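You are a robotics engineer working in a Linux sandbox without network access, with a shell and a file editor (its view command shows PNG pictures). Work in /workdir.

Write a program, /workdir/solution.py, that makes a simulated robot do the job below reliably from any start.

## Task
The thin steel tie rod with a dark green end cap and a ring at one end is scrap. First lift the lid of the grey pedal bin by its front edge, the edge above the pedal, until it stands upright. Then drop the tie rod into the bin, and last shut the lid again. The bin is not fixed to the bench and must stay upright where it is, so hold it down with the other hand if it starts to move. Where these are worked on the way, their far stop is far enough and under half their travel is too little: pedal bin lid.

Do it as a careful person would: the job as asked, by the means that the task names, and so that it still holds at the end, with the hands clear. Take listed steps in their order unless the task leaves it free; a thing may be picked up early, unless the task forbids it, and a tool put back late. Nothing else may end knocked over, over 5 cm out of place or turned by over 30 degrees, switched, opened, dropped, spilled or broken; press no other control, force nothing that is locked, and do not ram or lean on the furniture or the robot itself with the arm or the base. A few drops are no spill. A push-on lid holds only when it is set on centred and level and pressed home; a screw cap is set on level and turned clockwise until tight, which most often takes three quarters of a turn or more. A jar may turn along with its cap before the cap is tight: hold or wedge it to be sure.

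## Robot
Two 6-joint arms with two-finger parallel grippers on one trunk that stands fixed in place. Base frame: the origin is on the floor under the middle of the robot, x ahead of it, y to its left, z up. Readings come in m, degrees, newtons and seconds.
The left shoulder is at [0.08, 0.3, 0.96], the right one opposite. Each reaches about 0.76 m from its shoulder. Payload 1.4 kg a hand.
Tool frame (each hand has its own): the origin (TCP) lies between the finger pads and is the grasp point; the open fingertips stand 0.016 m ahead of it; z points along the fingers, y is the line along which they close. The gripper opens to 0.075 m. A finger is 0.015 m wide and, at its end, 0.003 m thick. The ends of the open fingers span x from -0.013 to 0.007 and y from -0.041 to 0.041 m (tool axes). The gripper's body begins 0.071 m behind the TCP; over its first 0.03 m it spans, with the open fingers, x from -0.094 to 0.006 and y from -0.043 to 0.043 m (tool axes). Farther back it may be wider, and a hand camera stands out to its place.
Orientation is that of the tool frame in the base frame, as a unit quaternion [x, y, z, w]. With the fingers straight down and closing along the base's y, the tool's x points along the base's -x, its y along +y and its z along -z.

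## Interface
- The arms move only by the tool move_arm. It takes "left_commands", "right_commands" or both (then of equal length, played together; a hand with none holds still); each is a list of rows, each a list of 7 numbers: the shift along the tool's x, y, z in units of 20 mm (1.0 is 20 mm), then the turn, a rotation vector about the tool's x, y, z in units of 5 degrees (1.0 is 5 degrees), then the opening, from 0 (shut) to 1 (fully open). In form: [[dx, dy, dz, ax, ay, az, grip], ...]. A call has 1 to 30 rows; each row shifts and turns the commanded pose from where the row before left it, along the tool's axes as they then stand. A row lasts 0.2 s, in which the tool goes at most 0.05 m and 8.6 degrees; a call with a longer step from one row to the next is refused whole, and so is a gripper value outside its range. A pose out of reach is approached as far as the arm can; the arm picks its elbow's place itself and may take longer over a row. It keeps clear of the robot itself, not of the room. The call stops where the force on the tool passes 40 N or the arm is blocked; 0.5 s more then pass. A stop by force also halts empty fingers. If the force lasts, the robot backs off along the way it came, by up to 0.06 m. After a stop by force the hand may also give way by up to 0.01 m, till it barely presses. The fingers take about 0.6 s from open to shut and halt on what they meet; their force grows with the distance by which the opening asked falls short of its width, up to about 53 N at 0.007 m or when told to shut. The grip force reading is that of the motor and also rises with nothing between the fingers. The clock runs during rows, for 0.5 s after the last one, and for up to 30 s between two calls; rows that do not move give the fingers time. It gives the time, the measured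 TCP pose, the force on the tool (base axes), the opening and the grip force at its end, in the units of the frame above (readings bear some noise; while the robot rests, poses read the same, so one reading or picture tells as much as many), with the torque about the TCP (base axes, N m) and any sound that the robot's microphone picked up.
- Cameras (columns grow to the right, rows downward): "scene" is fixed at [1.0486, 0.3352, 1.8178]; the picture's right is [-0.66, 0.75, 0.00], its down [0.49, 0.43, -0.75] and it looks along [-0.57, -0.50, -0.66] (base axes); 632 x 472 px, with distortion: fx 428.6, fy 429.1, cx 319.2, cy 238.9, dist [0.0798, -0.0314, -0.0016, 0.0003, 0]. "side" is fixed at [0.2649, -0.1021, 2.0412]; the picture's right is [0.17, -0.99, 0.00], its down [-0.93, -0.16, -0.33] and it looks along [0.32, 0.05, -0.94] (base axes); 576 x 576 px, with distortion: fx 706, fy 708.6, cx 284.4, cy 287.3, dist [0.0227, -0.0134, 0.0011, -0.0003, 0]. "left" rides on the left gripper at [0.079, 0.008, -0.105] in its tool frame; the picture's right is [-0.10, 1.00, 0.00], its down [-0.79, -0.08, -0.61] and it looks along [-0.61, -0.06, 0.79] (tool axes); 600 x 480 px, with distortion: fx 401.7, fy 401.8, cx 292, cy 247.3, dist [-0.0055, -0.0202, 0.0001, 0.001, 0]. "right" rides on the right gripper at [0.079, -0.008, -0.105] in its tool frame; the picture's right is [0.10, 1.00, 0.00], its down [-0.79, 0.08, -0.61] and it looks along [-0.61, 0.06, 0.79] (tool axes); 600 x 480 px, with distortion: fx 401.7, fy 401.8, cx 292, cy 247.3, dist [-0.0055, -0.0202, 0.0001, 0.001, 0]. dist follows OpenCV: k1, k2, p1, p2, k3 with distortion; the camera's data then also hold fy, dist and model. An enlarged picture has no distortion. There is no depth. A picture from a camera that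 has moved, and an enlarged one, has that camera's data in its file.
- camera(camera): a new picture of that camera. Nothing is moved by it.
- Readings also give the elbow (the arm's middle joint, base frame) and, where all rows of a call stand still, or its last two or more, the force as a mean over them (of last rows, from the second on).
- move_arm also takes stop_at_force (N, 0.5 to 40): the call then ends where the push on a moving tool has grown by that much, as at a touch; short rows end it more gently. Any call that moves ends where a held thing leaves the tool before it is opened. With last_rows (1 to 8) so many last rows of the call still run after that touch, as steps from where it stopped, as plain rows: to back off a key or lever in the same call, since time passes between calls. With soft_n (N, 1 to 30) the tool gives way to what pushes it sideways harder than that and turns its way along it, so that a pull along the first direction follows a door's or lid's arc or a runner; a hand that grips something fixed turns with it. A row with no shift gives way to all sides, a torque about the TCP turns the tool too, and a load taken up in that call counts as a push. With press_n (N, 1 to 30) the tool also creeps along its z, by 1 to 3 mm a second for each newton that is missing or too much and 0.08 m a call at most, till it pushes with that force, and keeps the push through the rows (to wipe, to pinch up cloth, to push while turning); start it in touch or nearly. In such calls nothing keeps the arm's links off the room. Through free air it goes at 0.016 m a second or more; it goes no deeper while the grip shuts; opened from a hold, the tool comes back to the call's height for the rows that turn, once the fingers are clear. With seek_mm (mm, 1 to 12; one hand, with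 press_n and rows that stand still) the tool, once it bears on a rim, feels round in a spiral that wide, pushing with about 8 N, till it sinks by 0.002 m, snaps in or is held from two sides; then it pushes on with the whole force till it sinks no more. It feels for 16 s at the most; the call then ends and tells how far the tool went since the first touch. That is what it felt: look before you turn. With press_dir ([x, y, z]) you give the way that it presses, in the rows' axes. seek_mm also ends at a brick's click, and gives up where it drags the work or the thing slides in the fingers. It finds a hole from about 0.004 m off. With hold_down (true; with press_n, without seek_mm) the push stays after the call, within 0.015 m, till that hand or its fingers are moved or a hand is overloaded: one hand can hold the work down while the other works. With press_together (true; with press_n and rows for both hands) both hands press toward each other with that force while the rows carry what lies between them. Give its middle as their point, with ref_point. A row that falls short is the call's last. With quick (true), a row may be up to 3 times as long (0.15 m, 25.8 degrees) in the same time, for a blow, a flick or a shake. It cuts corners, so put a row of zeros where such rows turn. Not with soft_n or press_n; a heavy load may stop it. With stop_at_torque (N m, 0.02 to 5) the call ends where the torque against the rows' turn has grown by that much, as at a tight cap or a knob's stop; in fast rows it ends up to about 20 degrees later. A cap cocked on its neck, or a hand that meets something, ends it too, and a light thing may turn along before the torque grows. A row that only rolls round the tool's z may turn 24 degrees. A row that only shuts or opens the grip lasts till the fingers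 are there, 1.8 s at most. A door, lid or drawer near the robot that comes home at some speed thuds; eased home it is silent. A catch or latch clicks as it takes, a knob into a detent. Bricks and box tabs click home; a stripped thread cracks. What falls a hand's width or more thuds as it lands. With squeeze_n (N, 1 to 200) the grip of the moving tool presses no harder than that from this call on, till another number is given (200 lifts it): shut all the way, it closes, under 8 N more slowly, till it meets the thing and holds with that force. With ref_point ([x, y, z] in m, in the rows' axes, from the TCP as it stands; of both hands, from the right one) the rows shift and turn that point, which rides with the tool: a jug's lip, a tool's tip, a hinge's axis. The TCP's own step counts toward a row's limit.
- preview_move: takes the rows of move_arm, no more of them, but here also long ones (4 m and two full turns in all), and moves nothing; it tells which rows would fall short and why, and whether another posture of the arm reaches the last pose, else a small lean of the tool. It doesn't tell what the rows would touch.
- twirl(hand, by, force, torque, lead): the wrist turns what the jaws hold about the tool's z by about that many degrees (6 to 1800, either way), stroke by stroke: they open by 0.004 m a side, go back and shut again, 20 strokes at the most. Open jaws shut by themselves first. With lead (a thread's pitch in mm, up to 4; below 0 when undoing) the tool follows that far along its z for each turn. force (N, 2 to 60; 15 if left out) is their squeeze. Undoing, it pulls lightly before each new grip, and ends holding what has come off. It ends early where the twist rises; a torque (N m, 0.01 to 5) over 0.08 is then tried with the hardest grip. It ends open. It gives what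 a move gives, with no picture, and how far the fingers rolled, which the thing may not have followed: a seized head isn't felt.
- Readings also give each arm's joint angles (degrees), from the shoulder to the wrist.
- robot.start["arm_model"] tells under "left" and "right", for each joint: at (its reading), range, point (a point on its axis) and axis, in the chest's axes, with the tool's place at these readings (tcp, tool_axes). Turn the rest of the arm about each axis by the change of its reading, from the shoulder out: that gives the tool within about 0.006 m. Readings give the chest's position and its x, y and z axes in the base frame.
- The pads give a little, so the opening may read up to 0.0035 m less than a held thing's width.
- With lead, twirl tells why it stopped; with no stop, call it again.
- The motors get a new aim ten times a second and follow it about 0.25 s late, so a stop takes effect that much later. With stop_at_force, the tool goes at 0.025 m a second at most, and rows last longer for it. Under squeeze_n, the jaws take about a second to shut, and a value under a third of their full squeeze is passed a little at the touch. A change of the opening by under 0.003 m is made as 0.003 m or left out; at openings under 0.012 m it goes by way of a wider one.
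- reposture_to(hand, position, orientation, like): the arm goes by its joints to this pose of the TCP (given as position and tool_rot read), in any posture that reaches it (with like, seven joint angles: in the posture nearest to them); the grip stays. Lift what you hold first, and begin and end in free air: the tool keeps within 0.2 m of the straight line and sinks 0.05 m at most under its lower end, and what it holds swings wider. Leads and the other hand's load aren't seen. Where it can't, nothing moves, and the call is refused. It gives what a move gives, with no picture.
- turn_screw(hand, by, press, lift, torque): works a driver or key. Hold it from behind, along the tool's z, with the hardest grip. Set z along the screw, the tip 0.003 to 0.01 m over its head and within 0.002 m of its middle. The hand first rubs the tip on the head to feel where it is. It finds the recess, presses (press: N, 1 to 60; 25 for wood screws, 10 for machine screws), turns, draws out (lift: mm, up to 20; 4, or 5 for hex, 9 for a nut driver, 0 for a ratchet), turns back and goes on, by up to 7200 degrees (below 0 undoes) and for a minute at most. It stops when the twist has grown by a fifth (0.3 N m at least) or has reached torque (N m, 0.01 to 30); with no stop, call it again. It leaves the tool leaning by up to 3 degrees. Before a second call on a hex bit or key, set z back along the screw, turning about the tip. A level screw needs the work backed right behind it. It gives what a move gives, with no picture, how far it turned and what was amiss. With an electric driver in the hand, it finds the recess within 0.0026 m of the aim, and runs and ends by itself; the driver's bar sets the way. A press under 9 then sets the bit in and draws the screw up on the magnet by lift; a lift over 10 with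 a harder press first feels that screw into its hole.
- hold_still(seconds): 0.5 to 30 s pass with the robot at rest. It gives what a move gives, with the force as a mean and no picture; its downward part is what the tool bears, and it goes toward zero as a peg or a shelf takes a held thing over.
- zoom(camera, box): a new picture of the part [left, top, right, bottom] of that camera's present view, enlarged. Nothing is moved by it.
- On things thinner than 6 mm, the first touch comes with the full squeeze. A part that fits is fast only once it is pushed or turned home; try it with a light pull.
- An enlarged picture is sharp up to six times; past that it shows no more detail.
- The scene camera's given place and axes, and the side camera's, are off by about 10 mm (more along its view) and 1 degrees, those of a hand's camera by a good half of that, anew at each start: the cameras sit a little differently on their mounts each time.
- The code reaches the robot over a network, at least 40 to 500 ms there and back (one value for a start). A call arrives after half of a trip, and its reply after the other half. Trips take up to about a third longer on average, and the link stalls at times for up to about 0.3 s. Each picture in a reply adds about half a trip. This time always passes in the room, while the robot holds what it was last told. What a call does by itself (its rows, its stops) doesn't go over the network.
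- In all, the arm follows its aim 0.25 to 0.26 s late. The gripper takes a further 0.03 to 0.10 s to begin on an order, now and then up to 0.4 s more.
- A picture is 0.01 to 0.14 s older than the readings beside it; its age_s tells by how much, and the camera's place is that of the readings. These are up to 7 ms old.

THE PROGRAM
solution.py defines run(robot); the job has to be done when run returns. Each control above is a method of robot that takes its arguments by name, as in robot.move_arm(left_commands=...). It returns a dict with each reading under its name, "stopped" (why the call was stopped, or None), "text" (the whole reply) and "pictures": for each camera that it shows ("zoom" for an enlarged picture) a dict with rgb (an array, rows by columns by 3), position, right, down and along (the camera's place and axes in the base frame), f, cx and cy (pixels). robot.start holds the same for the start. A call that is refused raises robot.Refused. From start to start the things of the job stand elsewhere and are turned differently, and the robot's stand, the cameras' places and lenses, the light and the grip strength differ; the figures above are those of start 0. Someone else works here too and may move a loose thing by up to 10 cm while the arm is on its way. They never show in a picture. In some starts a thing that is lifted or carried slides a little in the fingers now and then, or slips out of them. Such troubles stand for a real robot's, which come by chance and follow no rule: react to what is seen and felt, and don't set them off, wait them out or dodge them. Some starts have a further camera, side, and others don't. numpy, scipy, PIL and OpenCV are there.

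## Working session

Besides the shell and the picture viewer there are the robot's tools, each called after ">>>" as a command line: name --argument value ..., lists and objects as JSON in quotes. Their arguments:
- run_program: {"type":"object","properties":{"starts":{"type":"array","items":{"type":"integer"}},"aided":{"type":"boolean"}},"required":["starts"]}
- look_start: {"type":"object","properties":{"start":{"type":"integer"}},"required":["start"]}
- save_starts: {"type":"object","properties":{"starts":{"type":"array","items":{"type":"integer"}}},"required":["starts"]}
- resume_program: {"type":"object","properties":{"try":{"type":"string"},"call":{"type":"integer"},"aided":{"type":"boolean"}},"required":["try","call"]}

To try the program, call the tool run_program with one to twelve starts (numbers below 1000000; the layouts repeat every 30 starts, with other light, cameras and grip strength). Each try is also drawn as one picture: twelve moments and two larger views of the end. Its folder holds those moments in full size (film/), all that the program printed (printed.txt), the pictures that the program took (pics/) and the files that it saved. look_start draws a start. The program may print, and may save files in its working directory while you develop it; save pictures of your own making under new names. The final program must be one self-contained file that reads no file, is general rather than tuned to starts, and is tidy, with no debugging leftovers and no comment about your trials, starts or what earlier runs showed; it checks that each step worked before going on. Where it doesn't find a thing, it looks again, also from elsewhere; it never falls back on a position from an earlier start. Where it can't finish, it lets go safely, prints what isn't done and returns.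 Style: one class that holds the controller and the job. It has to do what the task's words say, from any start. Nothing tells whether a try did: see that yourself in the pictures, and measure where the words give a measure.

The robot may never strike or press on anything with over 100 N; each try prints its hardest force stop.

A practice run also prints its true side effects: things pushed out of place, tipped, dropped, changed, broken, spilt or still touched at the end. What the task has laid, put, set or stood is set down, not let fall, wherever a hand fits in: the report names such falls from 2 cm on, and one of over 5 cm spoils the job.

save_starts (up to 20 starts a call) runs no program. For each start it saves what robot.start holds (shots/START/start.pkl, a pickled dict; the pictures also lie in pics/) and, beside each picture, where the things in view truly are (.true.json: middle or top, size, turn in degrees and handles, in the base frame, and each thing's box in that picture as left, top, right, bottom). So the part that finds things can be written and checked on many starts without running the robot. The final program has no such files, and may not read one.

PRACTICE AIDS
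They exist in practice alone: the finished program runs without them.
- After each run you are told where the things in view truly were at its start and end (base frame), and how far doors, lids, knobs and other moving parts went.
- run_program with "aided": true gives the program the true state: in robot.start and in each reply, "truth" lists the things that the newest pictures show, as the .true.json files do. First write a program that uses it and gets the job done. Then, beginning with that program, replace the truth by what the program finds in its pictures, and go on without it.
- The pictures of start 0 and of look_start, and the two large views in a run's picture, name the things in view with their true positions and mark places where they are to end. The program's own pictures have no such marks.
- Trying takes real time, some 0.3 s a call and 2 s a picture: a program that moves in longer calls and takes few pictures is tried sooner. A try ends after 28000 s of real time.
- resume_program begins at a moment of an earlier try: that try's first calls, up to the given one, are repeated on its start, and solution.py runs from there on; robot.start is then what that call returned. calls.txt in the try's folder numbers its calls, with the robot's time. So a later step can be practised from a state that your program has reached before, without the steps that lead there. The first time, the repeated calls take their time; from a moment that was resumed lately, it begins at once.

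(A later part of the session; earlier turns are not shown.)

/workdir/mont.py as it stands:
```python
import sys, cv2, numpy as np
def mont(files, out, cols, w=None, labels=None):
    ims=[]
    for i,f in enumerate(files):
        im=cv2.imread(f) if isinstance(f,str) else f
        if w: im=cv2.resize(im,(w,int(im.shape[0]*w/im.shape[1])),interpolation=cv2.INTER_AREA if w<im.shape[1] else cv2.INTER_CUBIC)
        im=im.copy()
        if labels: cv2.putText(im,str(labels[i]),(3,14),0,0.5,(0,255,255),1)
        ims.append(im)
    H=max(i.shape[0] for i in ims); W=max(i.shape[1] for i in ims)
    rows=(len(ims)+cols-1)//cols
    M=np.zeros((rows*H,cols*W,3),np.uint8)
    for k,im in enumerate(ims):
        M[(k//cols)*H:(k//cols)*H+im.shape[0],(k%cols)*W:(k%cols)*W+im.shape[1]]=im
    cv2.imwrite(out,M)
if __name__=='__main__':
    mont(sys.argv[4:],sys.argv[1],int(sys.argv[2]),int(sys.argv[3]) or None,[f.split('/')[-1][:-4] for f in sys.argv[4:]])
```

View /workdir/pics/m_scene.png

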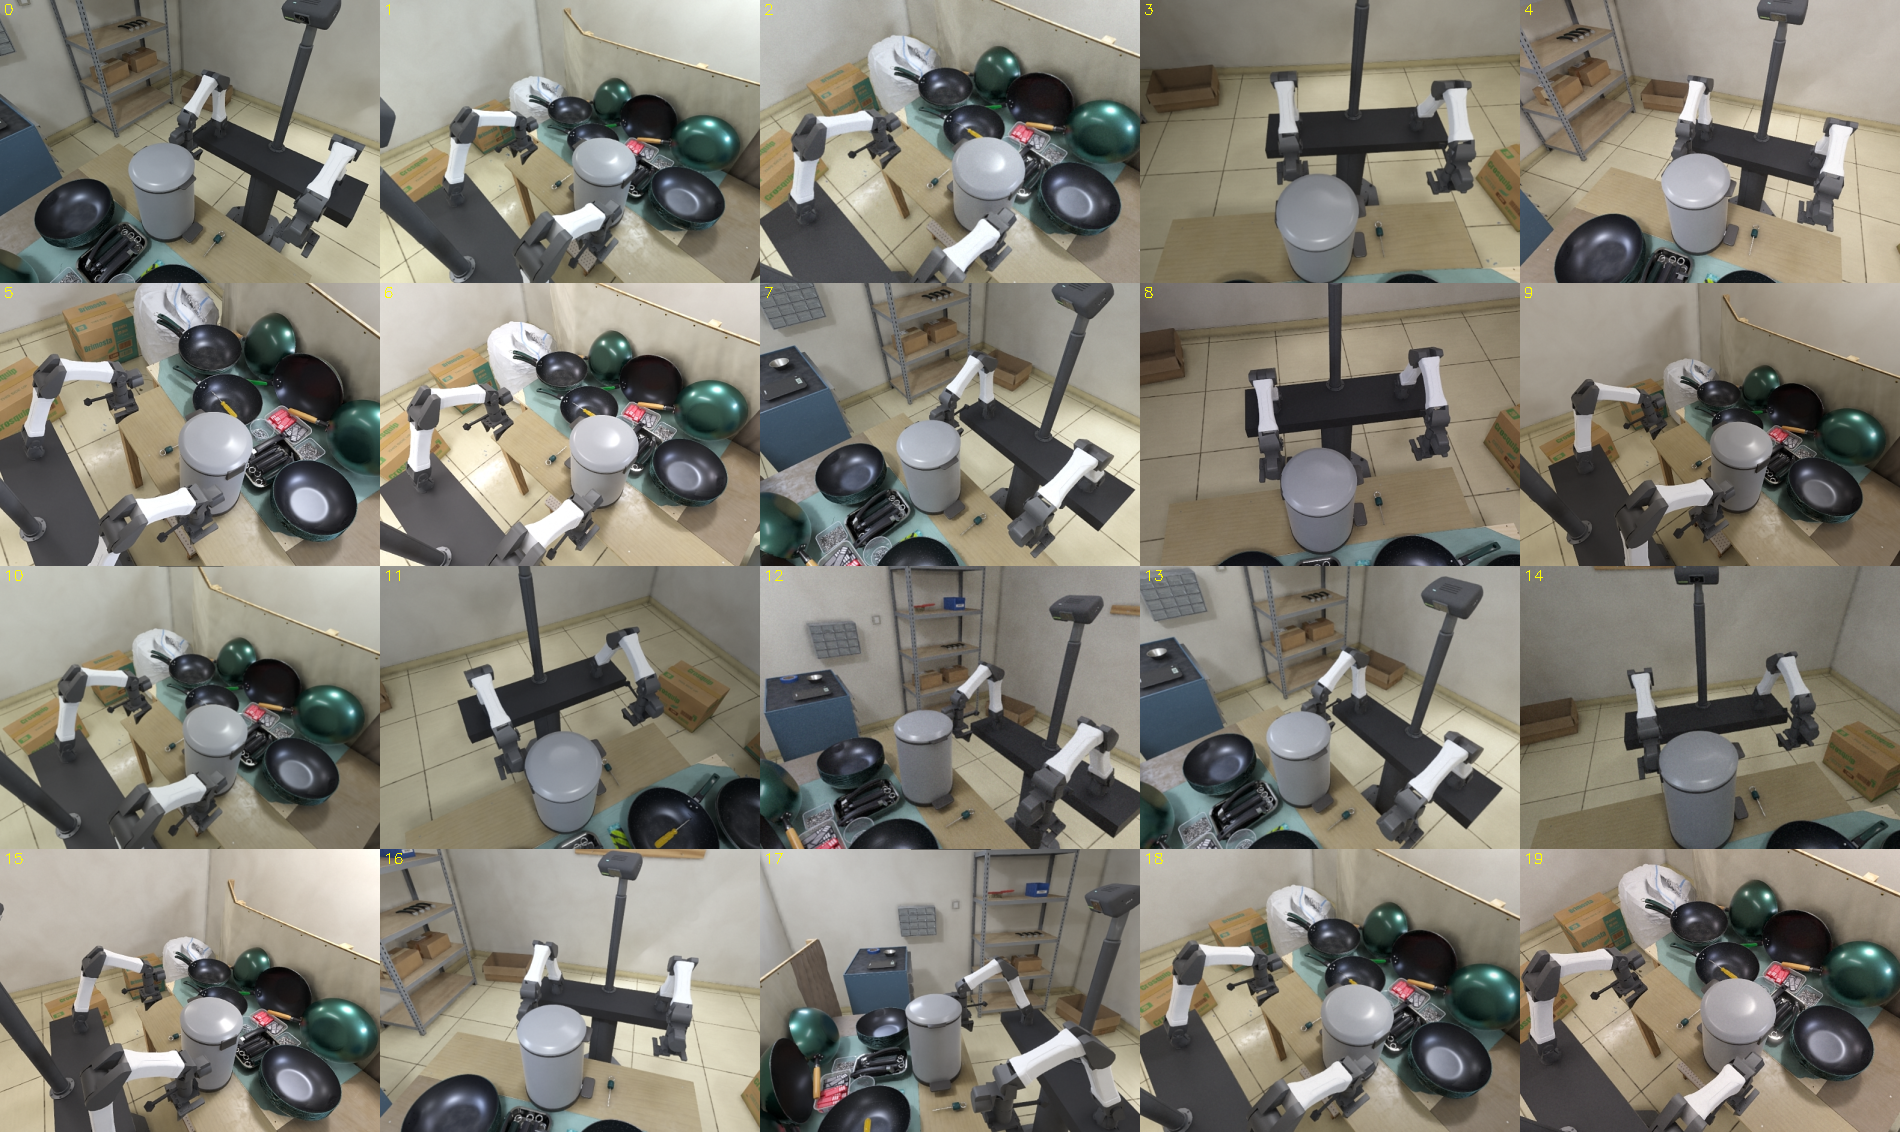

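View /workdir/pics/m_side.png

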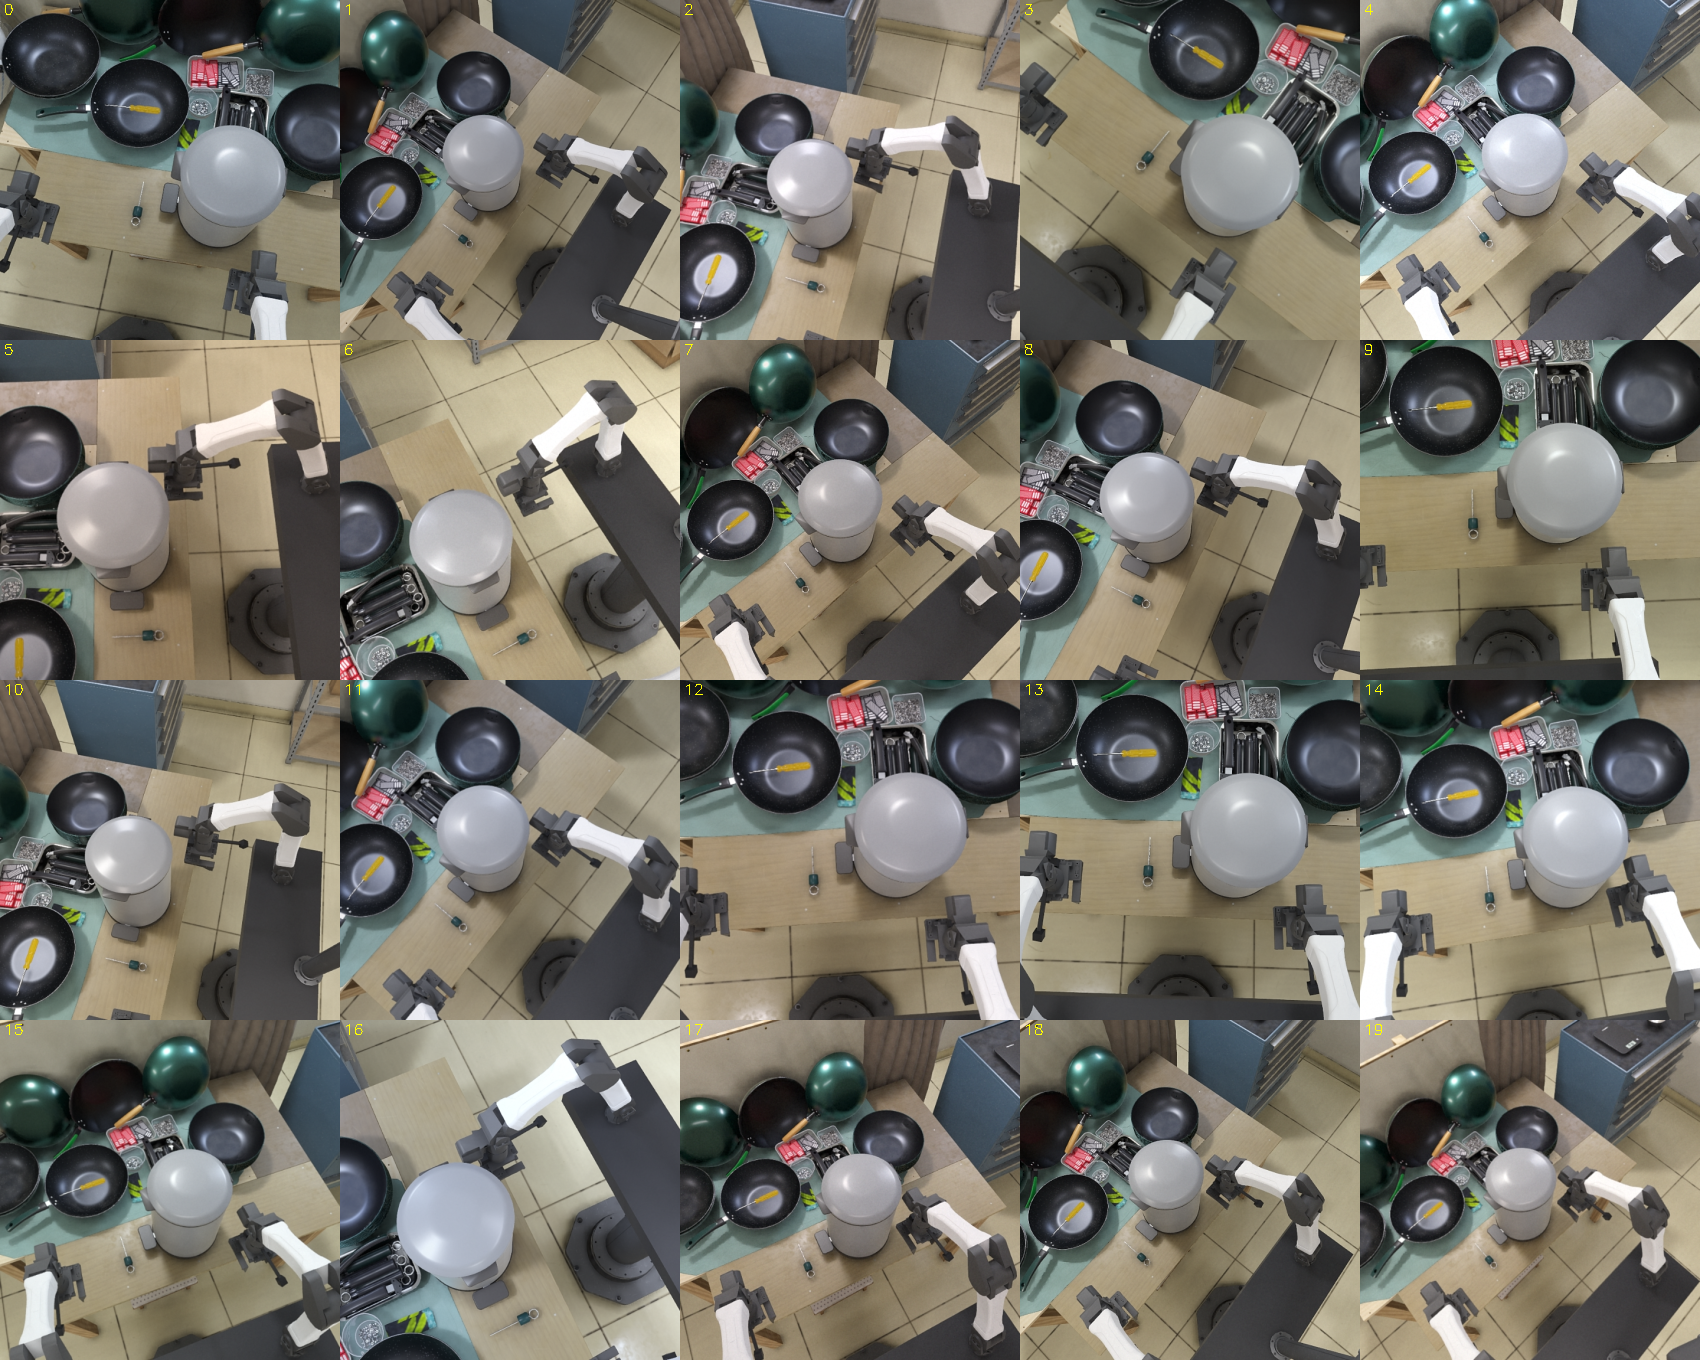

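```bash
cd /workdir; cat > kin.py <<'E'
import numpy as np, pickle
from scipy.spatial.transform import Rotation as Rot
from scipy.optimize import least_squares
IDX=[0,1,3,4,5,6]
class Arm:
    def __init__(s, start, hand):
        m=start['arm_model'][hand]
        s.at=np.array(m['at'])[IDX]; s.rng=np.array(m['range'])[IDX]
        c=np.array(start['chest position'])
        s.pt=np.array(m['point'])[IDX]+c; s.ax=np.array(m['axis'])[IDX]
        s.ax/=np.linalg.norm(s.ax,axis=1)[:,None]
        s.tcp=np.array(m['tcp'])+c; s.R=Rot.from_matrix(np.array(m['tool_axes']).T).as_matrix()
    def fk(s,q,all=False):
        R=np.eye(3); t=np.zeros(3); pts=[]
        for i in range(6):
            pts.append(R@s.pt[i]+t)
            a=np.radians(q[i]-s.at[i]); k=s.ax[i]
            K=np.array([[0,-k[2],k[1]],[k[2],0,-k[0]],[-k[1],k[0],0]])
            Ri=np.eye(3)+np.sin(a)*K+(1-np.cos(a))*K@K
            t=t+R@(s.pt[i]-Ri@s.pt[i]); R=R@Ri
        if all: return R@s.tcp+t,R@s.R,np.array(pts)
        return R@s.tcp+t,R@s.R
    def ik(s,p,R,q0=None):
        q0=s.at if q0 is None else q0
        def f(q):
            pp,RR=s.fk(q)
            return np.r_[(pp-p)*1000, Rot.from_matrix(RR@R.T).as_rotvec()*200]
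        r=least_squares(f,np.clip(q0,s.rng[:,0]+.1,s.rng[:,1]-.1),bounds=(s.rng[:,0],s.rng[:,1]))
        return r.x,np.linalg.norm(r.fun)
def frame(z,x):
    z=np.array(z,float); z/=np.linalg.norm(z); x=np.array(x,float); x=x-z*(x@z); x/=np.linalg.norm(x)
    return np.c_[x,np.cross(z,x),z]
E
cat > t1.py <<'E'
from kin import *
st=pickle.load(open('shots/0/start.pkl','rb'))
L=Arm(st,'left');Rr=Arm(st,'right')
np.set_printoptions(precision=1,suppress=True)
for name,p,R in [('rod',[.545,.043,.765],frame([0,0,-1],[-1,0,0])),('rodhi',[.545,.043,.9],frame([0,0,-1],[-1,0,0])),
  ('tab',[.55,.03,1.1],frame([.5,-1,0],[0,0,-1])),('tab',[.55,.03,1.1],frame([.5,-1,0],[0,0,1])),('tab',[.55,.03,1.1],frame([.5,-1,0],[1,0,0])),('tab',[.55,.03,1.1],frame([.5,-1,0],[-1,0,0])),
  ('drop',[.57,-.17,1.15],frame([1,-1,-1],[0,0,-1])),('drop',[.57,-.17,1.15],frame([1,-1,-.5],[0,0,-1]))]:
    print(name,*L.ik(np.array(p),R))
for a in (0,15,30,45):
  for sx in (1,-1):
    a_=np.radians(a)
    print(a,sx,*Rr.ik(np.array([.58,-.063,1.1]),frame([np.cos(a_),-np.sin(a_),0],[0,sx,0]),np.array([20,0,100,0,90,sx*80.])))
E
python3 t1.py
```

```text
rod [25.9 84.9 13.8 73.8 90.  26.5] 34.41886470059336
rodhi [25.8 70.6 13.8 84.2 89.8 26.8] 52.93546944975239
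tab [ 16.3  21.   97.1 -28.1  42.8  -0. ] 4.980079948668508e-13
tab [  7.4  44.7  56.   46.7  17.  118. ] 108.71343865687435
tab [ 20.5  18.  111.9 -39.9  47.1 -90. ] 2.9672132344137597e-13
tab [ 12.6  30.9  93.  -33.9  39.1  90. ] 4.5163364644666433e-13
drop [42.2 55.8 13.8 41.2 87.9 -1.2] 68.26245713555575
drop [42.1 57.3 13.8 32.7 87.4 -0.8] 28.01641139691853
0 1 [ 28.6  18.2 111.6 -39.9 118.6  90. ] 2.553593335958804e-13
0 -1 [ 38.5  27.9  97.6 -35.5 128.5 -90. ] 4.1925283347800096e-12
15 1 [ 34.3  21.8 106.6 -38.4 139.3  90. ] 1.1216626106671422e-11
15 -1 [ 41.   36.2  84.3 -30.6 146.  -90. ] 3.5660353830542995e-13
30 1 [ 38.5  28.1  97.4 -35.4 158.5  90. ] 4.587848374165097e-13
30 -1 [ 42.   46.9  66.2 -23.  162.  -90. ] 5.622103599285077e-13
45 1 [ 41.1  36.5  84.  -30.5 176.   89.9] 2.4879540916991157e-10
45 -1 [ 41.7  62.8  36.5  -9.4 176.6 -90. ] 3.251739562495535e-13
```

```bash
cd /workdir; cat > lib.py <<'E'
import numpy as np, cv2
from scipy.spatial.transform import Rotation as Rot
from scipy.optimize import least_squares
np.set_printoptions(precision=4,suppress=True,linewidth=200)
E
sed -n '4,$p' kin.py >> lib.py
cat >> lib.py <<'E'
class Ctl:
    def __init__(s,robot):
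        s.robot=robot; s.last=robot.start
        s.arm={h:Arm(robot.start,h) for h in('left','right')}
        s.cmd={h:s.pose(h) for h in s.arm}; s.grip={h:min(1,robot.start[h+'_grip_width']/.075) for h in s.arm}
    def pose(s,h): return np.array(s.last[h+'_position']),Rot.from_quat(s.last[h+'_tool_rot']).as_matrix()
    def q(s,h): return np.array(s.last[h+'_joint angles'])[IDX]
    def follow(s,h,poses,grip=None,step=.03,turn=6,**kw):
        if grip is not None: s.grip[h]=grip
        rows=[]; p0,R0=s.cmd[h]
        for p1,R1 in poses:
            rv=Rot.from_matrix(R0.T@R1).as_rotvec()
            n=max(1,int(np.ceil(max(np.linalg.norm(p1-p0)/step,np.degrees(np.linalg.norm(rv))/turn))))
            d=(p1-p0)/n; dR=Rot.from_rotvec(rv/n).as_matrix(); R=R0
            for i in range(n):
                rows.append([*(R.T@d/.02),*(np.degrees(rv/n)/5),s.grip[h]]); R=R@dR
            p0,R0=p1,R1
        rows=[[float(v) for v in r] for r in rows]
        for i in range(0,len(rows),30):
            s.last=s.robot.move_arm(**{h+'_commands':rows[i:i+30]},**kw)
            if s.last['stopped']: print('STOP',s.last['stopped']); s.cmd[h]=s.pose(h); break
        else: s.cmd[h]=(p0,R0)
        p,R=s.pose(h)
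        print(h,'t',s.last['clock'],'p',p,'err mm',(p-p0)*1000,'deg',np.degrees(Rot.from_matrix(R@R0.T).as_rotvec()),'F',s.last[h+'_force'],'w',s.last[h+'_grip_width'],'q',s.q(h))
        return s.last
    def joint_to(s,h,p,R,q0=None,**kw):
        a=s.arm[h]; qa=a.ik(*s.cmd[h],s.q(h))[0]; qb,e=a.ik(np.array(p),R,qa if q0 is None else q0)
        if e>1: print('IK err',e,qb)
        n=int(np.abs(qb-qa).max()/5)+1
        return s.follow(h,[a.fk(qa+(qb-qa)*(i+1)/n) for i in range(n)],**kw)
E
cat > body.py <<'E'
def run(robot):
    c=Ctl(robot)
    for cam,box in (('scene',[270,250,375,330]),('scene',[295,360,400,440]),('side',[200,290,296,386])):
        r=robot.zoom(camera=cam,box=box)
    print(r['text']); print({k:(v if k!='rgb' else v.shape) for k,v in r['pictures']['zoom'].items()})
    r=c.joint_to('left',[.45,.2,1.05],frame([.6,-.6,-.5],[0,0,-1]))
    print(r['text']); print(list(r['pictures']))
    r=c.joint_to('left',[.53,.06,1.09],frame([.5,-1,-.3],[0,0,-1]))
    robot.camera(camera='left')
    r=c.joint_to('left',[.50,.01,1.08],frame([1,-.7,0],[0,0,-1]))
    robot.camera(camera='left')
    r=c.joint_to('left',[.52,.04,1.12],frame([1,-.7,-.3],[0,0,1]),q0=np.array([20,30,90,-20,60,110.]))
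    robot.camera(camera='left')
    r=c.joint_to('left',[.45,.2,1.05],frame([.6,-.6,-.5],[0,0,-1]))
    r=c.joint_to('left',[.53,.06,.86],frame([.4,-.2,-1],[-1,0,0]))
    robot.camera(camera='left')
E
cat lib.py body.py > solution.py; python3 - <<'E'
from kin import *
st=pickle.load(open('shots/0/start.pkl','rb'))
L=Arm(st,'left')
np.set_printoptions(precision=1,suppress=True)
for p,R in [([.45,.2,1.05],frame([.6,-.6,-.5],[0,0,-1])),([.53,.06,1.09],frame([.5,-1,-.3],[0,0,-1])),([.50,.01,1.08],frame([1,-.7,0],[0,0,-1])),([.52,.04,1.12],frame([1,-.7,-.3],[0,0,1])),([.52,.04,1.12],frame([1,-.7,-.3],[1,1,.3])),([.53,.06,.86],frame([.4,-.2,-1],[-1,0,0]))]: print(*L.ik(np.array(p),R))
E
sed -i 's/frame(\[1,-.7,-.3\],\[0,0,1\]),q0=np.array(\[20,30,90,-20,60,110.\]))/frame([1,-.7,-.3],[1,1,.3]))/' body.py; cat lib.py body.py > solution.py
```

```text
[  2.7  -5.5 110.2  23.8  54.6 -24.8] 4.675655716056278e-13
[ 14.8  16.9  89.    6.2  43.5 -16.4] 6.345233482563033e-13
[ 32.6   7.5 119.1 -36.6  87.6   0. ] 2.1359840779466072e-13
[  5.9  23.7  74.6  44.3  39.3 118. ] 171.9174233848585
[  33.7    5.3  111.3  -12.8   88.7 -104.4] 1.4955841289334592e-10
[24.6 48.1 65.1 42.7 89.2 26.9] 4.411680162766059e-13
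```

>>> run_program --starts '[0]' --aided true

```text
start 0: the program ran to its end; ended at 24 s after 13 calls; force stops 0; side effects: none; picture: runs/002_start0/film.png
truly, at the start (base frame, m): pedal bin lid middle [0.6, -0.199, 1.113], turned to -0.0 degrees (shut 0.0, open 94.0); handle tie rod middle [0.572, 0.043, 0.764], turned -90.0 degrees; pedal bin middle [0.6, -0.2, 0.922], turned -180.0 degrees; tie rod end cap middle [0.545, 0.043, 0.764], slid to 0.0002 (shut 0.0, open 0.08); pedal middle [0.6, -0.05, 0.789], turned to -0.0 degrees (shut 0.0, open 6.0); wok handle middle [0.822, 0.33, 0.811], turned -74.0 degrees
truly, at the end (base frame, m): pedal bin lid middle [0.6, -0.199, 1.113], turned to -0.0 degrees (shut 0.0, open 94.0); handle tie rod middle [0.572, 0.043, 0.764], turned -90.0 degrees; pedal bin middle [0.6, -0.2, 0.922], turned -180.0 degrees; tie rod end cap middle [0.545, 0.043, 0.764], slid to 0.0002 (shut 0.0, open 0.08); pedal middle [0.6, -0.05, 0.789], turned to -0.0 degrees (shut 0.0, open 6.0); patterned rag middle [0.831, -0.072, 0.752], its own corners [[0.763, -0.086, 0.755], [0.77, -0.05, 0.753], [0.894, -0.059, 0.753], [0.888, -0.095, 0.755]], 41% lying open; speckled wok middle [0.887, 0.098, 0.794], turned -74.0 degrees; eye bolt middle [0.78, -0.205, 0.791], turned -90.0 degrees; screwdriver middle [0.892, 0.128, 0.773], turned 6.0 degrees; eye bolt middle [0.801, -0.188, 0.77], turned -90.0 degrees; eye bolt middle [0.788, -0.238, 0.796], turned -90.0 degrees; wok handle middle [0.822, 0.33, 0.811], turned -74.0 degrees; screw middle [0.922, -0.081, 0.762], turned -91.0 degrees; thin round grip middle [0.865, -0.205, 0.791], turned -90.0 degrees; nut middle [0.917, -0.106, 0.757], turned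 -74.0 degrees; screw middle [0.925, -0.097, 0.762], turned 108.0 degrees
truly, parts that move: pedal bin lid turns from 0 (shut) to 94 (open) degrees: -0 at the start, -0 to -0 on the way, -0 at the end; tie rod end cap slides from 0 (shut) to 80 (open) mm: 0.2 at the start, 0.2 to 0.2 on the way, 0.2 at the end; pedal turns from 0 (shut) to 6 (open) degrees: -0 at the start, -0 to -0 on the way, -0 at the end
6.01 times; it has an f, cx and cy of its own
{'position': array([ 0.2649, -0.1021,  2.0412]), 'right': array([ 0.1662, -0.9861,  0.    ]), 'down': array([-0.9316, -0.157 , -0.3277]), 'along': array([ 0.3232,  0.0545, -0.9448]), 'f': 4240.5, 'cx': 506.4, 'cy': -15.1, 'age_s': 0.058, 'rgb': (576, 576, 3)}
left t 4.2 p [0.4513 0.202  1.046 ] err mm [ 1.3  2.  -4. ] deg [0.3633 0.7274 0.3734] F [1.1, 0.0, -1.9] w 0.0749 q [  2.6  -4.8 110.   24.1  54.9 -24.8]
clock: 4.2
left_position: [0.4513, 0.202, 1.046]
left_tool_rot: [0.33, 0.807, -0.188, 0.453]
left_force: [1.1, 0.0, -1.9]
left_ft_torque: [0.02, -0.03, 0.07]
left_grip_width: 0.0749
left_gripper_force: 0.0
left_joint angles: [2.6, -4.8, 0.0, 110.0, 24.1, 54.9, -24.8]
left_elbow: [0.0582, 0.2999, 1.223]
right_position: [0.3064, -0.297, 0.8843]
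right_tool_rot: [-0.006, 1.0, 0.005, 0.002]
right_force: [-0.6, -0.9, -0.1]
right_ft_torque: [0.01, -0.01, 0.02]
right_grip_width: 0.0749
right_gripper_force: 0.1
right_joint angles: [0.3, 8.0, 0.0, 118.3, 53.5, 89.4, -0.3]
right_elbow: [0.1171, -0.3, 1.221]
left joints allow a turn about the tool's z of: [90.0, -150.0]
chest position: [-0.0001, -0.0, 0.9601]
chest axes: [[1.0, 0.0, 0.0], [0.0, 1.0, 0.0], [0.0, 0.0, 1.0]]
[]
left t 6.8 p [0.5266 0.0636 1.0907] err mm [-3.4  3.6  0.7] deg [0.3078 0.1365 0.3837] F [-4.2, -0.1, -2.3] w 0.0749 q [ 14.6  15.8  89.9   6.8  43.9 -16.6]
left t 9.3 p [0.5007 0.011  1.0767] err mm [ 0.7  1.  -3.3] deg [ 0.7647  0.2689 -0.0835] F [5.1, -3.1, 0.3] w 0.0749 q [ 32.4   7.6 119.1 -36.   87.4  -0.4]
left t 14.3 p [0.5211 0.0401 1.1116] err mm [ 1.1  0.1 -8.4] deg [-0.0888  0.6969 -0.0397] F [1.7, 0.0, -1.4] w 0.0749 q [  33.5    5.8  112.1  -13.6   88.4 -104. ]
left t 20.8 p [0.451  0.1998 1.0449] err mm [ 1.  -0.2 -5.1] deg [ 0.4321  0.2991 -0.0648] F [1.8, -0.3, -0.1] w 0.0749 q [  3.   -5.  110.6  23.4  55.  -25. ]
left t 23.6 p [0.5307 0.064  0.8636] err mm [0.7 4.  3.6] deg [-0.3983 -0.5211 -0.4121] F [-8.6, 4.0, -0.7] w 0.0749 q [24.1 47.  66.4 41.9 88.8 26.2]
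```

```bash
cd /workdir; ls runs/002_start0 runs/002_start0/pics; cat runs/002_start0/calls.txt | cut -c1-150; python3 mont.py pics/a.png 3 600 runs/002_start0/pics/*zoom*.png $(ls runs/002_start0/pics/*left*.png | grep -v 000_)
```

```text
runs/002_start0:
calls.txt
film
film.png
pics
printed.txt
solution.py

runs/002_start0/pics:
000_left.json
000_left.png
000_right.json
000_right.png
000_scene.json
000_scene.png
000_side.json
000_side.png
001_zoom.json
001_zoom.png
002_zoom.json
002_zoom.png
003_zoom.json
003_zoom.png
007_left.json
007_left.png
009_left.json
009_left.png
012_left.json
012_left.png
016_left.json
016_left.png
1 0.1 s zoom
2 0.2 s zoom
3 0.3 s zoom
4 4.2 s move_arm
5 6.8 s move_arm
6 6.9 s camera
7 9.3 s move_arm
8 9.4 s camera
9 14.3 s move_arm
10 14.3 s camera
11 20.8 s move_arm
12 23.6 s move_arm
13 23.7 s camera
```

View /workdir/pics/a.png

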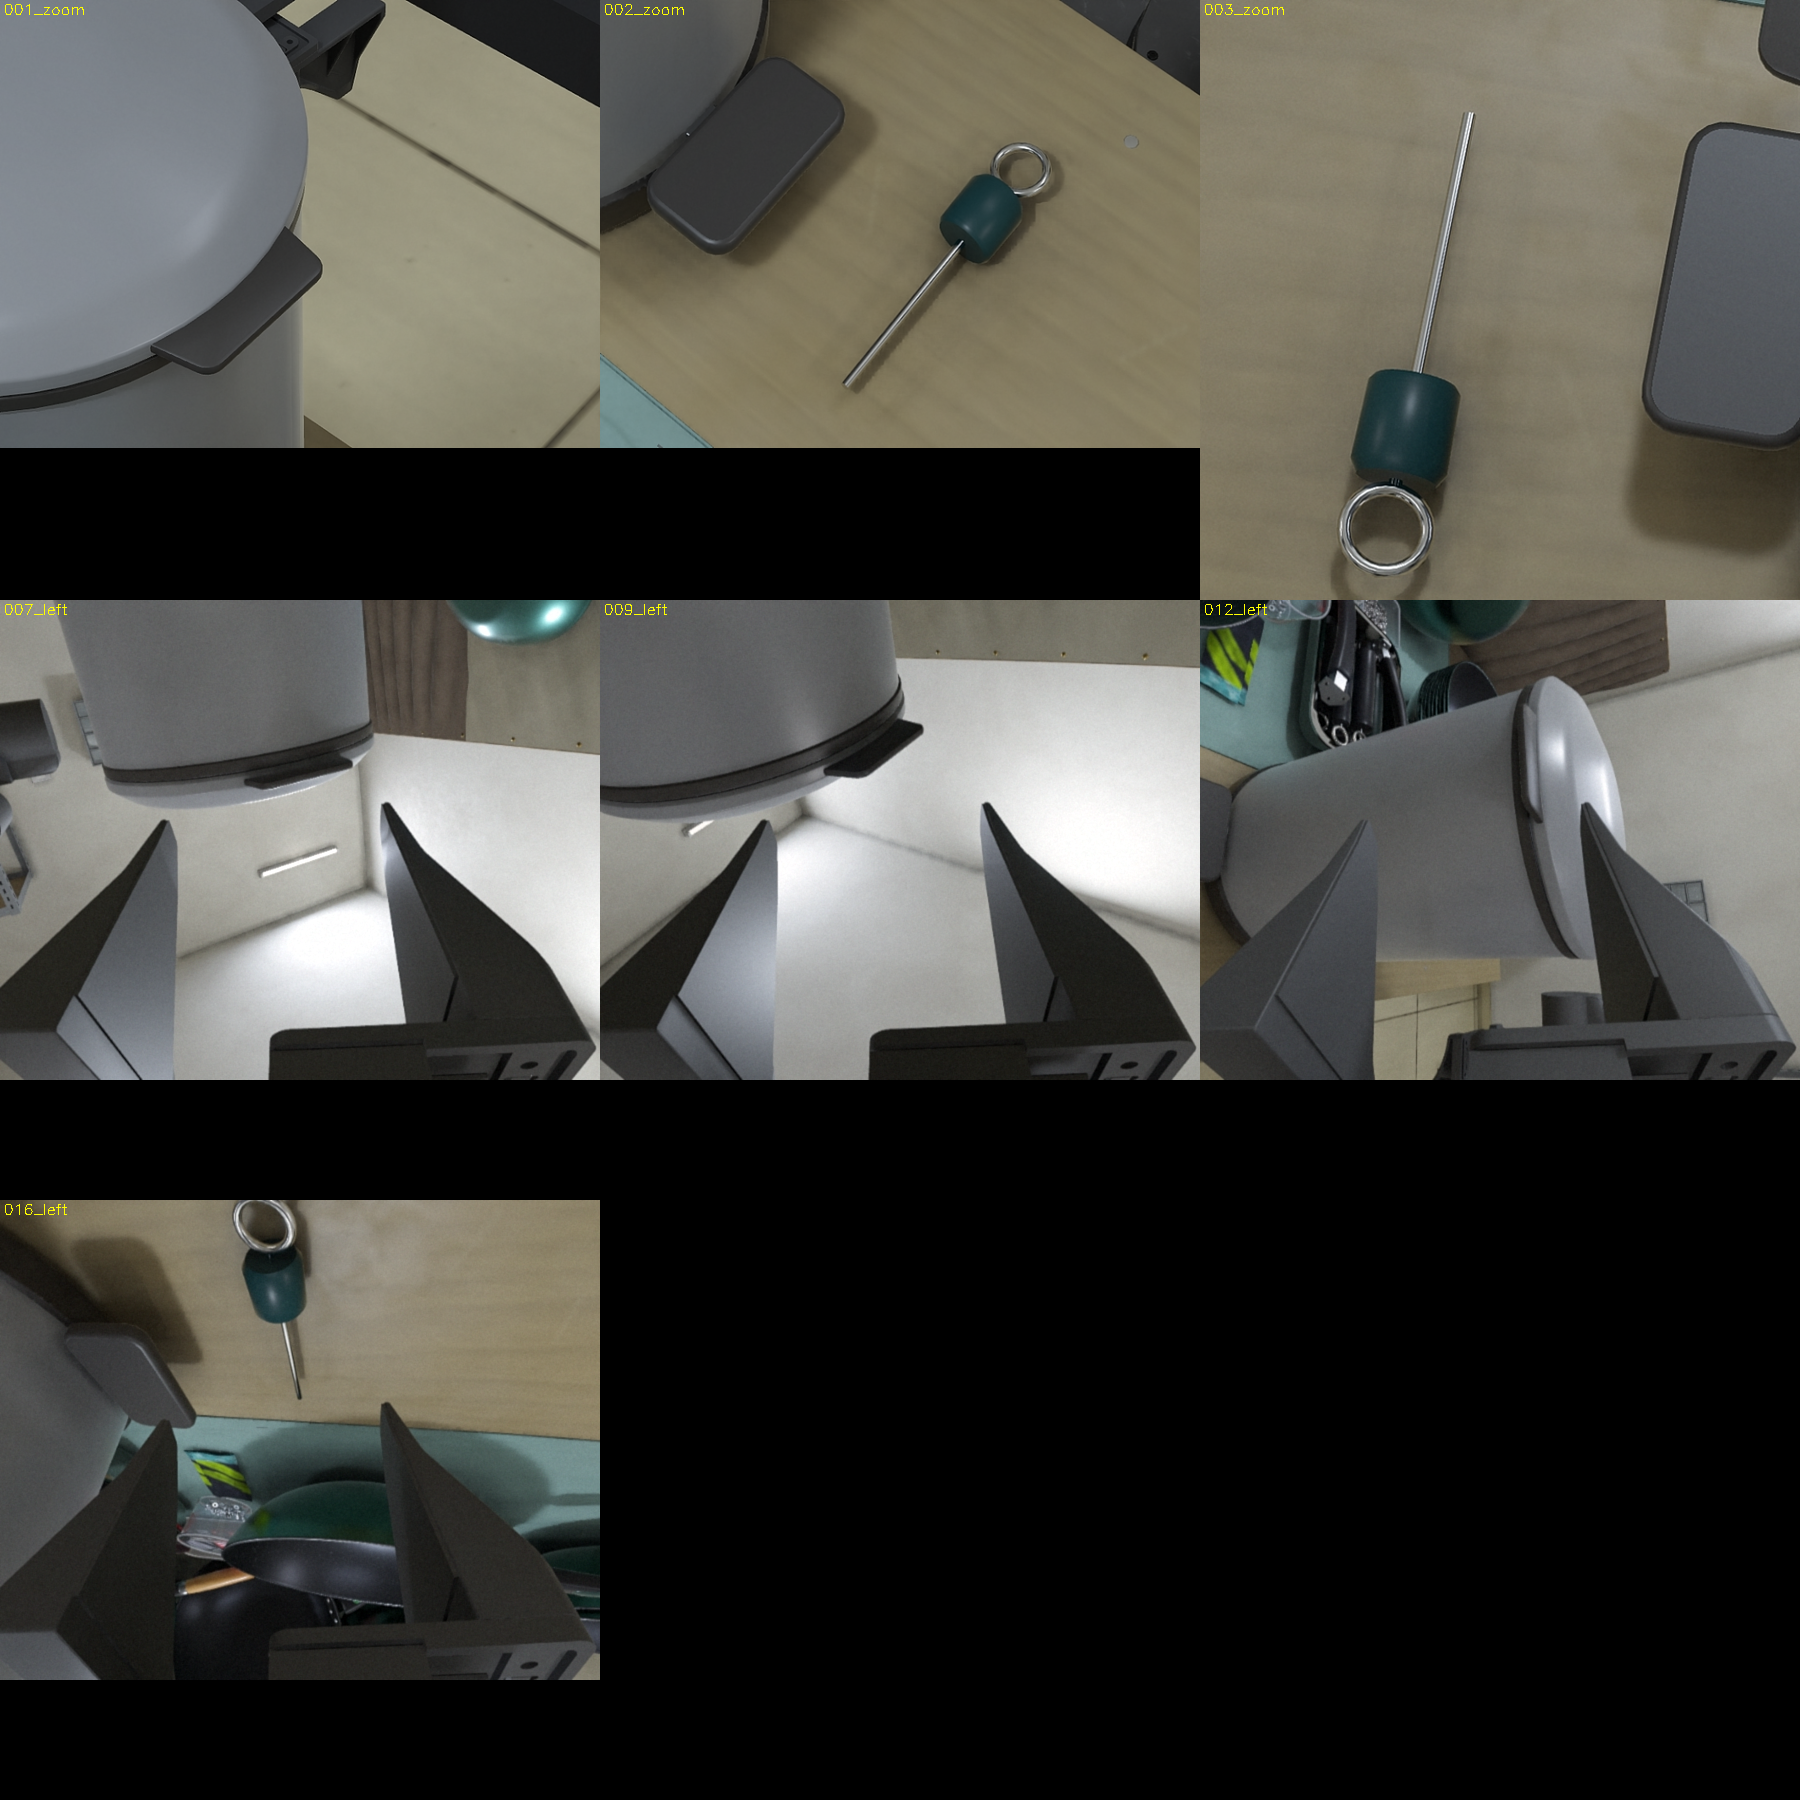

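```bash
cd /workdir; cat > t2.py <<'E'
from kin import *
import json, cv2
np.set_printoptions(precision=4,suppress=True)
def ray(c,u,v):
    d=np.array(c['along'])+np.array(c['right'])*(u-c['cx'])/c['f']+np.array(c['down'])*(v-c['cy'])/c['f']; return d
def hit(c,u,v,z):
    d=ray(c,u,v); p=np.array(c['position']); return p+d*(z-p[2])/d[2]
c=json.load(open('runs/002_start0/pics/001_zoom.json')); k=632/600
for n,(u,v) in dict(root_far=(286,228),corner_far=(327,267),corner_near=(209,373),root_near=(152,347)).items(): print(n,hit(c,u*k,v*k,1.103))
c=json.load(open('runs/002_start0/pics/003_zoom.json')); k=576/600
for n,(u,v,z) in dict(tip=(268,112,.761),capfront=(221,371,.764),capback=(197,480,.764),capl=(157,418,.764),capr=(255,435,.764),ringc=(186,529,.765),ringl=(139,529,.765),ringr=(233,529,.765),ringe=(177,575,.765),ped1=(493,120,.794),ped2=(436,428,.794)).items(): print(n,hit(c,u*k,v*k,z))
st=pickle.load(open('shots/0/start.pkl','rb'))
L=Arm(st,'left');Rr=Arm(st,'right')
np.set_printoptions(precision=1,suppress=True)
for C in ([.6,-.2],[.55,-.15],[.6,-.15]):
  piv=np.array([C[0],C[1]-.125,1.099])
  for a in (10,20):
    a_=np.radians(a); R0=frame([np.cos(a_),-np.sin(a_),0],[0,-1,0]); p0=np.array([C[0]-.03,C[1]+.141,1.101]); q=np.array([30,20,100,-30,130,-90.])
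    for th in (0,30,60,94):
        Q=Rot.from_rotvec([np.radians(th),0,0]).as_matrix()
        q,e=Rr.ik(piv+Q@(p0-piv),Q@R0,q); print(C,a,th,q,round(e,1))
E
python3 t2.py
```

```text
root_far [ 0.5627 -0.0882  1.103 ]
corner_far [ 0.5675 -0.0628  1.103 ]
corner_near [ 0.6362 -0.0622  1.103 ]
root_near [ 0.6412 -0.0867  1.103 ]
tip [0.6492 0.0426 0.761 ]
capfront [0.5668 0.0411 0.764 ]
capback [0.5332 0.0419 0.764 ]
capl [0.5496 0.0571 0.764 ]
capr [0.5494 0.0276 0.764 ]
ringc [0.5181 0.0422 0.765 ]
ringl [0.5158 0.0558 0.765 ]
ringr [0.5204 0.0286 0.765 ]
ringe [0.5043 0.0422 0.765 ]
ped1 [ 0.648  -0.0272  0.794 ]
ped2 [ 0.5534 -0.0266  0.794 ]
[0.6, -0.2] 10 0 [ 41.5  32.1  90.8 -32.9 141.5 -90. ] 0.0
[0.6, -0.2] 10 30 [ 37.   24.7  60.8  11.6 135.5 -55.3] 0.0
[0.6, -0.2] 10 60 [ 21.9  33.2  13.8  50.5 116.3 -27.1] 9.1
[0.6, -0.2] 10 94 [-8.1 28.9 13.8 51.8 81.5  3.4] 25.6
[0.6, -0.2] 20 0 [ 42.6  38.3  80.6 -29.  152.6 -90. ] 0.0
[0.6, -0.2] 20 30 [ 38.1  40.1  29.2  37.8 144.4 -47.5] 0.0
[0.6, -0.2] 20 60 [ 22.9  33.3  13.8  54.2 120.6 -25.6] 35.1
[0.6, -0.2] 20 94 [-8.1 28.5 13.8 56.2 81.3  2.7] 52.4
[0.55, -0.15] 10 0 [ 50.1  32.3  90.5 -32.8 150.1 -90. ] 0.0
[0.55, -0.15] 10 30 [ 46.2  23.8  61.7  13.2 144.6 -53.3] 0.0
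[0.55, -0.15] 10 60 [ 32.3  30.9  13.8  55.4 126.8 -24.3] 2.6
[0.55, -0.15] 10 94 [-0.1 23.4 13.8 60.5 89.2  4. ] 10.4
[0.55, -0.15] 20 0 [ 50.7  38.8  79.9 -28.7 160.7 -90. ] 0.0
[0.55, -0.15] 20 30 [ 46.8  42.7  22.9  46.3 152.6 -42. ] 0.0
[0.55, -0.15] 20 60 [ 32.9  31.2  13.8  59.3 130.2 -21.9] 29.5
[0.55, -0.15] 20 94 [-0.5 23.3 13.8 64.6 88.2  4. ] 37.3
[0.6, -0.15] 10 0 [ 45.7  39.7  78.3 -28.  145.7 -90. ] 0.0
[0.6, -0.15] 10 30 [ 41.8  35.1  44.3  18.4 140.2 -54.4] 0.0
[0.6, -0.15] 10 60 [ 28.5  35.3  13.8  46.9 122.3 -27.2] 17.1
[0.6, -0.15] 10 94 [-0.1 28.5 13.8 52.3 89.2  4.1] 24.4
[0.6, -0.15] 20 0 [ 46.5  47.   65.7 -22.7 156.5 -90. ] 0.0
[0.6, -0.15] 20 30 [ 42.6  50.4  13.8  39.7 147.7 -49.6] 12.9
[0.6, -0.15] 20 60 [ 29.2  35.3  13.8  50.8 126.1 -25.3] 43.4
[0.6, -0.15] 20 94 [-0.4 28.2 13.8 56.7 88.4  4.1] 51.1
```

```bash
cd /workdir; cat >> lib.py <<'E'
    def settle(s,h,p,R,n=2,**kw):
        for i in range(n):
            pm,Rm=s.pose(h)
            if np.linalg.norm(pm-p)<.0015: break
            s.follow(h,[(s.cmd[h][0]+(p-pm),R)],**kw)
    def zoom_at(s,cam,p,half):
        c=s.robot.start['pictures'][cam]; d=np.array(p)-c['position']; z=d@c['along']
        u=c['cx']+c['f']*(d@c['right'])/z; v=c['cy']+c['f']*(d@c['down'])/z; r=half*c['f']/z
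        H,W=c['rgb'].shape[:2]
        return s.robot.zoom(camera=cam,box=[int(max(0,u-r)),int(max(0,v-r)),int(min(W,u+r)),int(min(H,v+r))])
def truth(r,name):
    for t in r.get('truth',[]):
        if t['name']==name: return t
E
cat > body.py <<'E'
def run(robot):
    c=Ctl(robot)
    C=np.array(truth(robot.start,'pedal bin')['centre']); piv=np.array([C[0],C[1]-.125,1.099])
    def hold(th,a,back=0,up=0,out=0):
        a_=np.radians(a); R0=frame([np.cos(a_),-np.sin(a_),0],[0,-1,0]); p0=np.array([C[0]-.036,C[1]+.139+out,1.101+up])-back*R0[:,2]
        Q=Rot.from_rotvec([np.radians(th),0,0]).as_matrix()
        return piv+Q@(p0-piv),Q@R0
    c.joint_to('right',[.33,-.25,1.0],frame([1,0,-1.3],[-1,0,0]))
    c.joint_to('right',[.38,-.05,1.1],frame([1,.4,-.2],[0,-1,-1]))
    c.joint_to('right',*hold(0,15,.05,.04,.02)); robot.camera(camera='right')
    c.follow('right',[hold(0,15,.05)]); c.settle('right',*hold(0,15,.05)); robot.camera(camera='right')
    c.follow('right',[hold(0,15)],grip=.5,step=.01); c.settle('right',*hold(0,15)); robot.camera(camera='right')
    for cam in('scene','side'): c.zoom_at(cam,c.pose('right')[0]-[.09,0,0],.17)
    off=c.cmd['right'][0]-hold(0,15)[0]
    c.follow('right',[c.cmd['right']],grip=0,squeeze_n=15); robot.camera(camera='right')
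    for t0,t1 in((0,20),(20,45),(45,70),(70,92)):
        ps=[hold(t,15-15*min(1,t/60)) for t in np.arange(t0+2,t1+.1,2)]
        c.follow('right',[(p+off,R) for p,R in ps])
        r=robot.camera(camera='scene'); print(truth(r,'pedal bin'),truth(r,'pedal bin lid')['now'])
    robot.camera(camera='right')
    for cam in('scene','side'): c.zoom_at(cam,c.pose('right')[0]-[.05,0,.05],.2)
    c.follow('right',[c.cmd['right']],grip=1)
    robot.hold_still(seconds=2)
    r=robot.camera(camera='scene'); print(truth(r,'pedal bin'),truth(r,'pedal bin lid')['now'])
    robot.camera(camera='right')
E
cat lib.py body.py > solution.py
```

```text
(no output)
```

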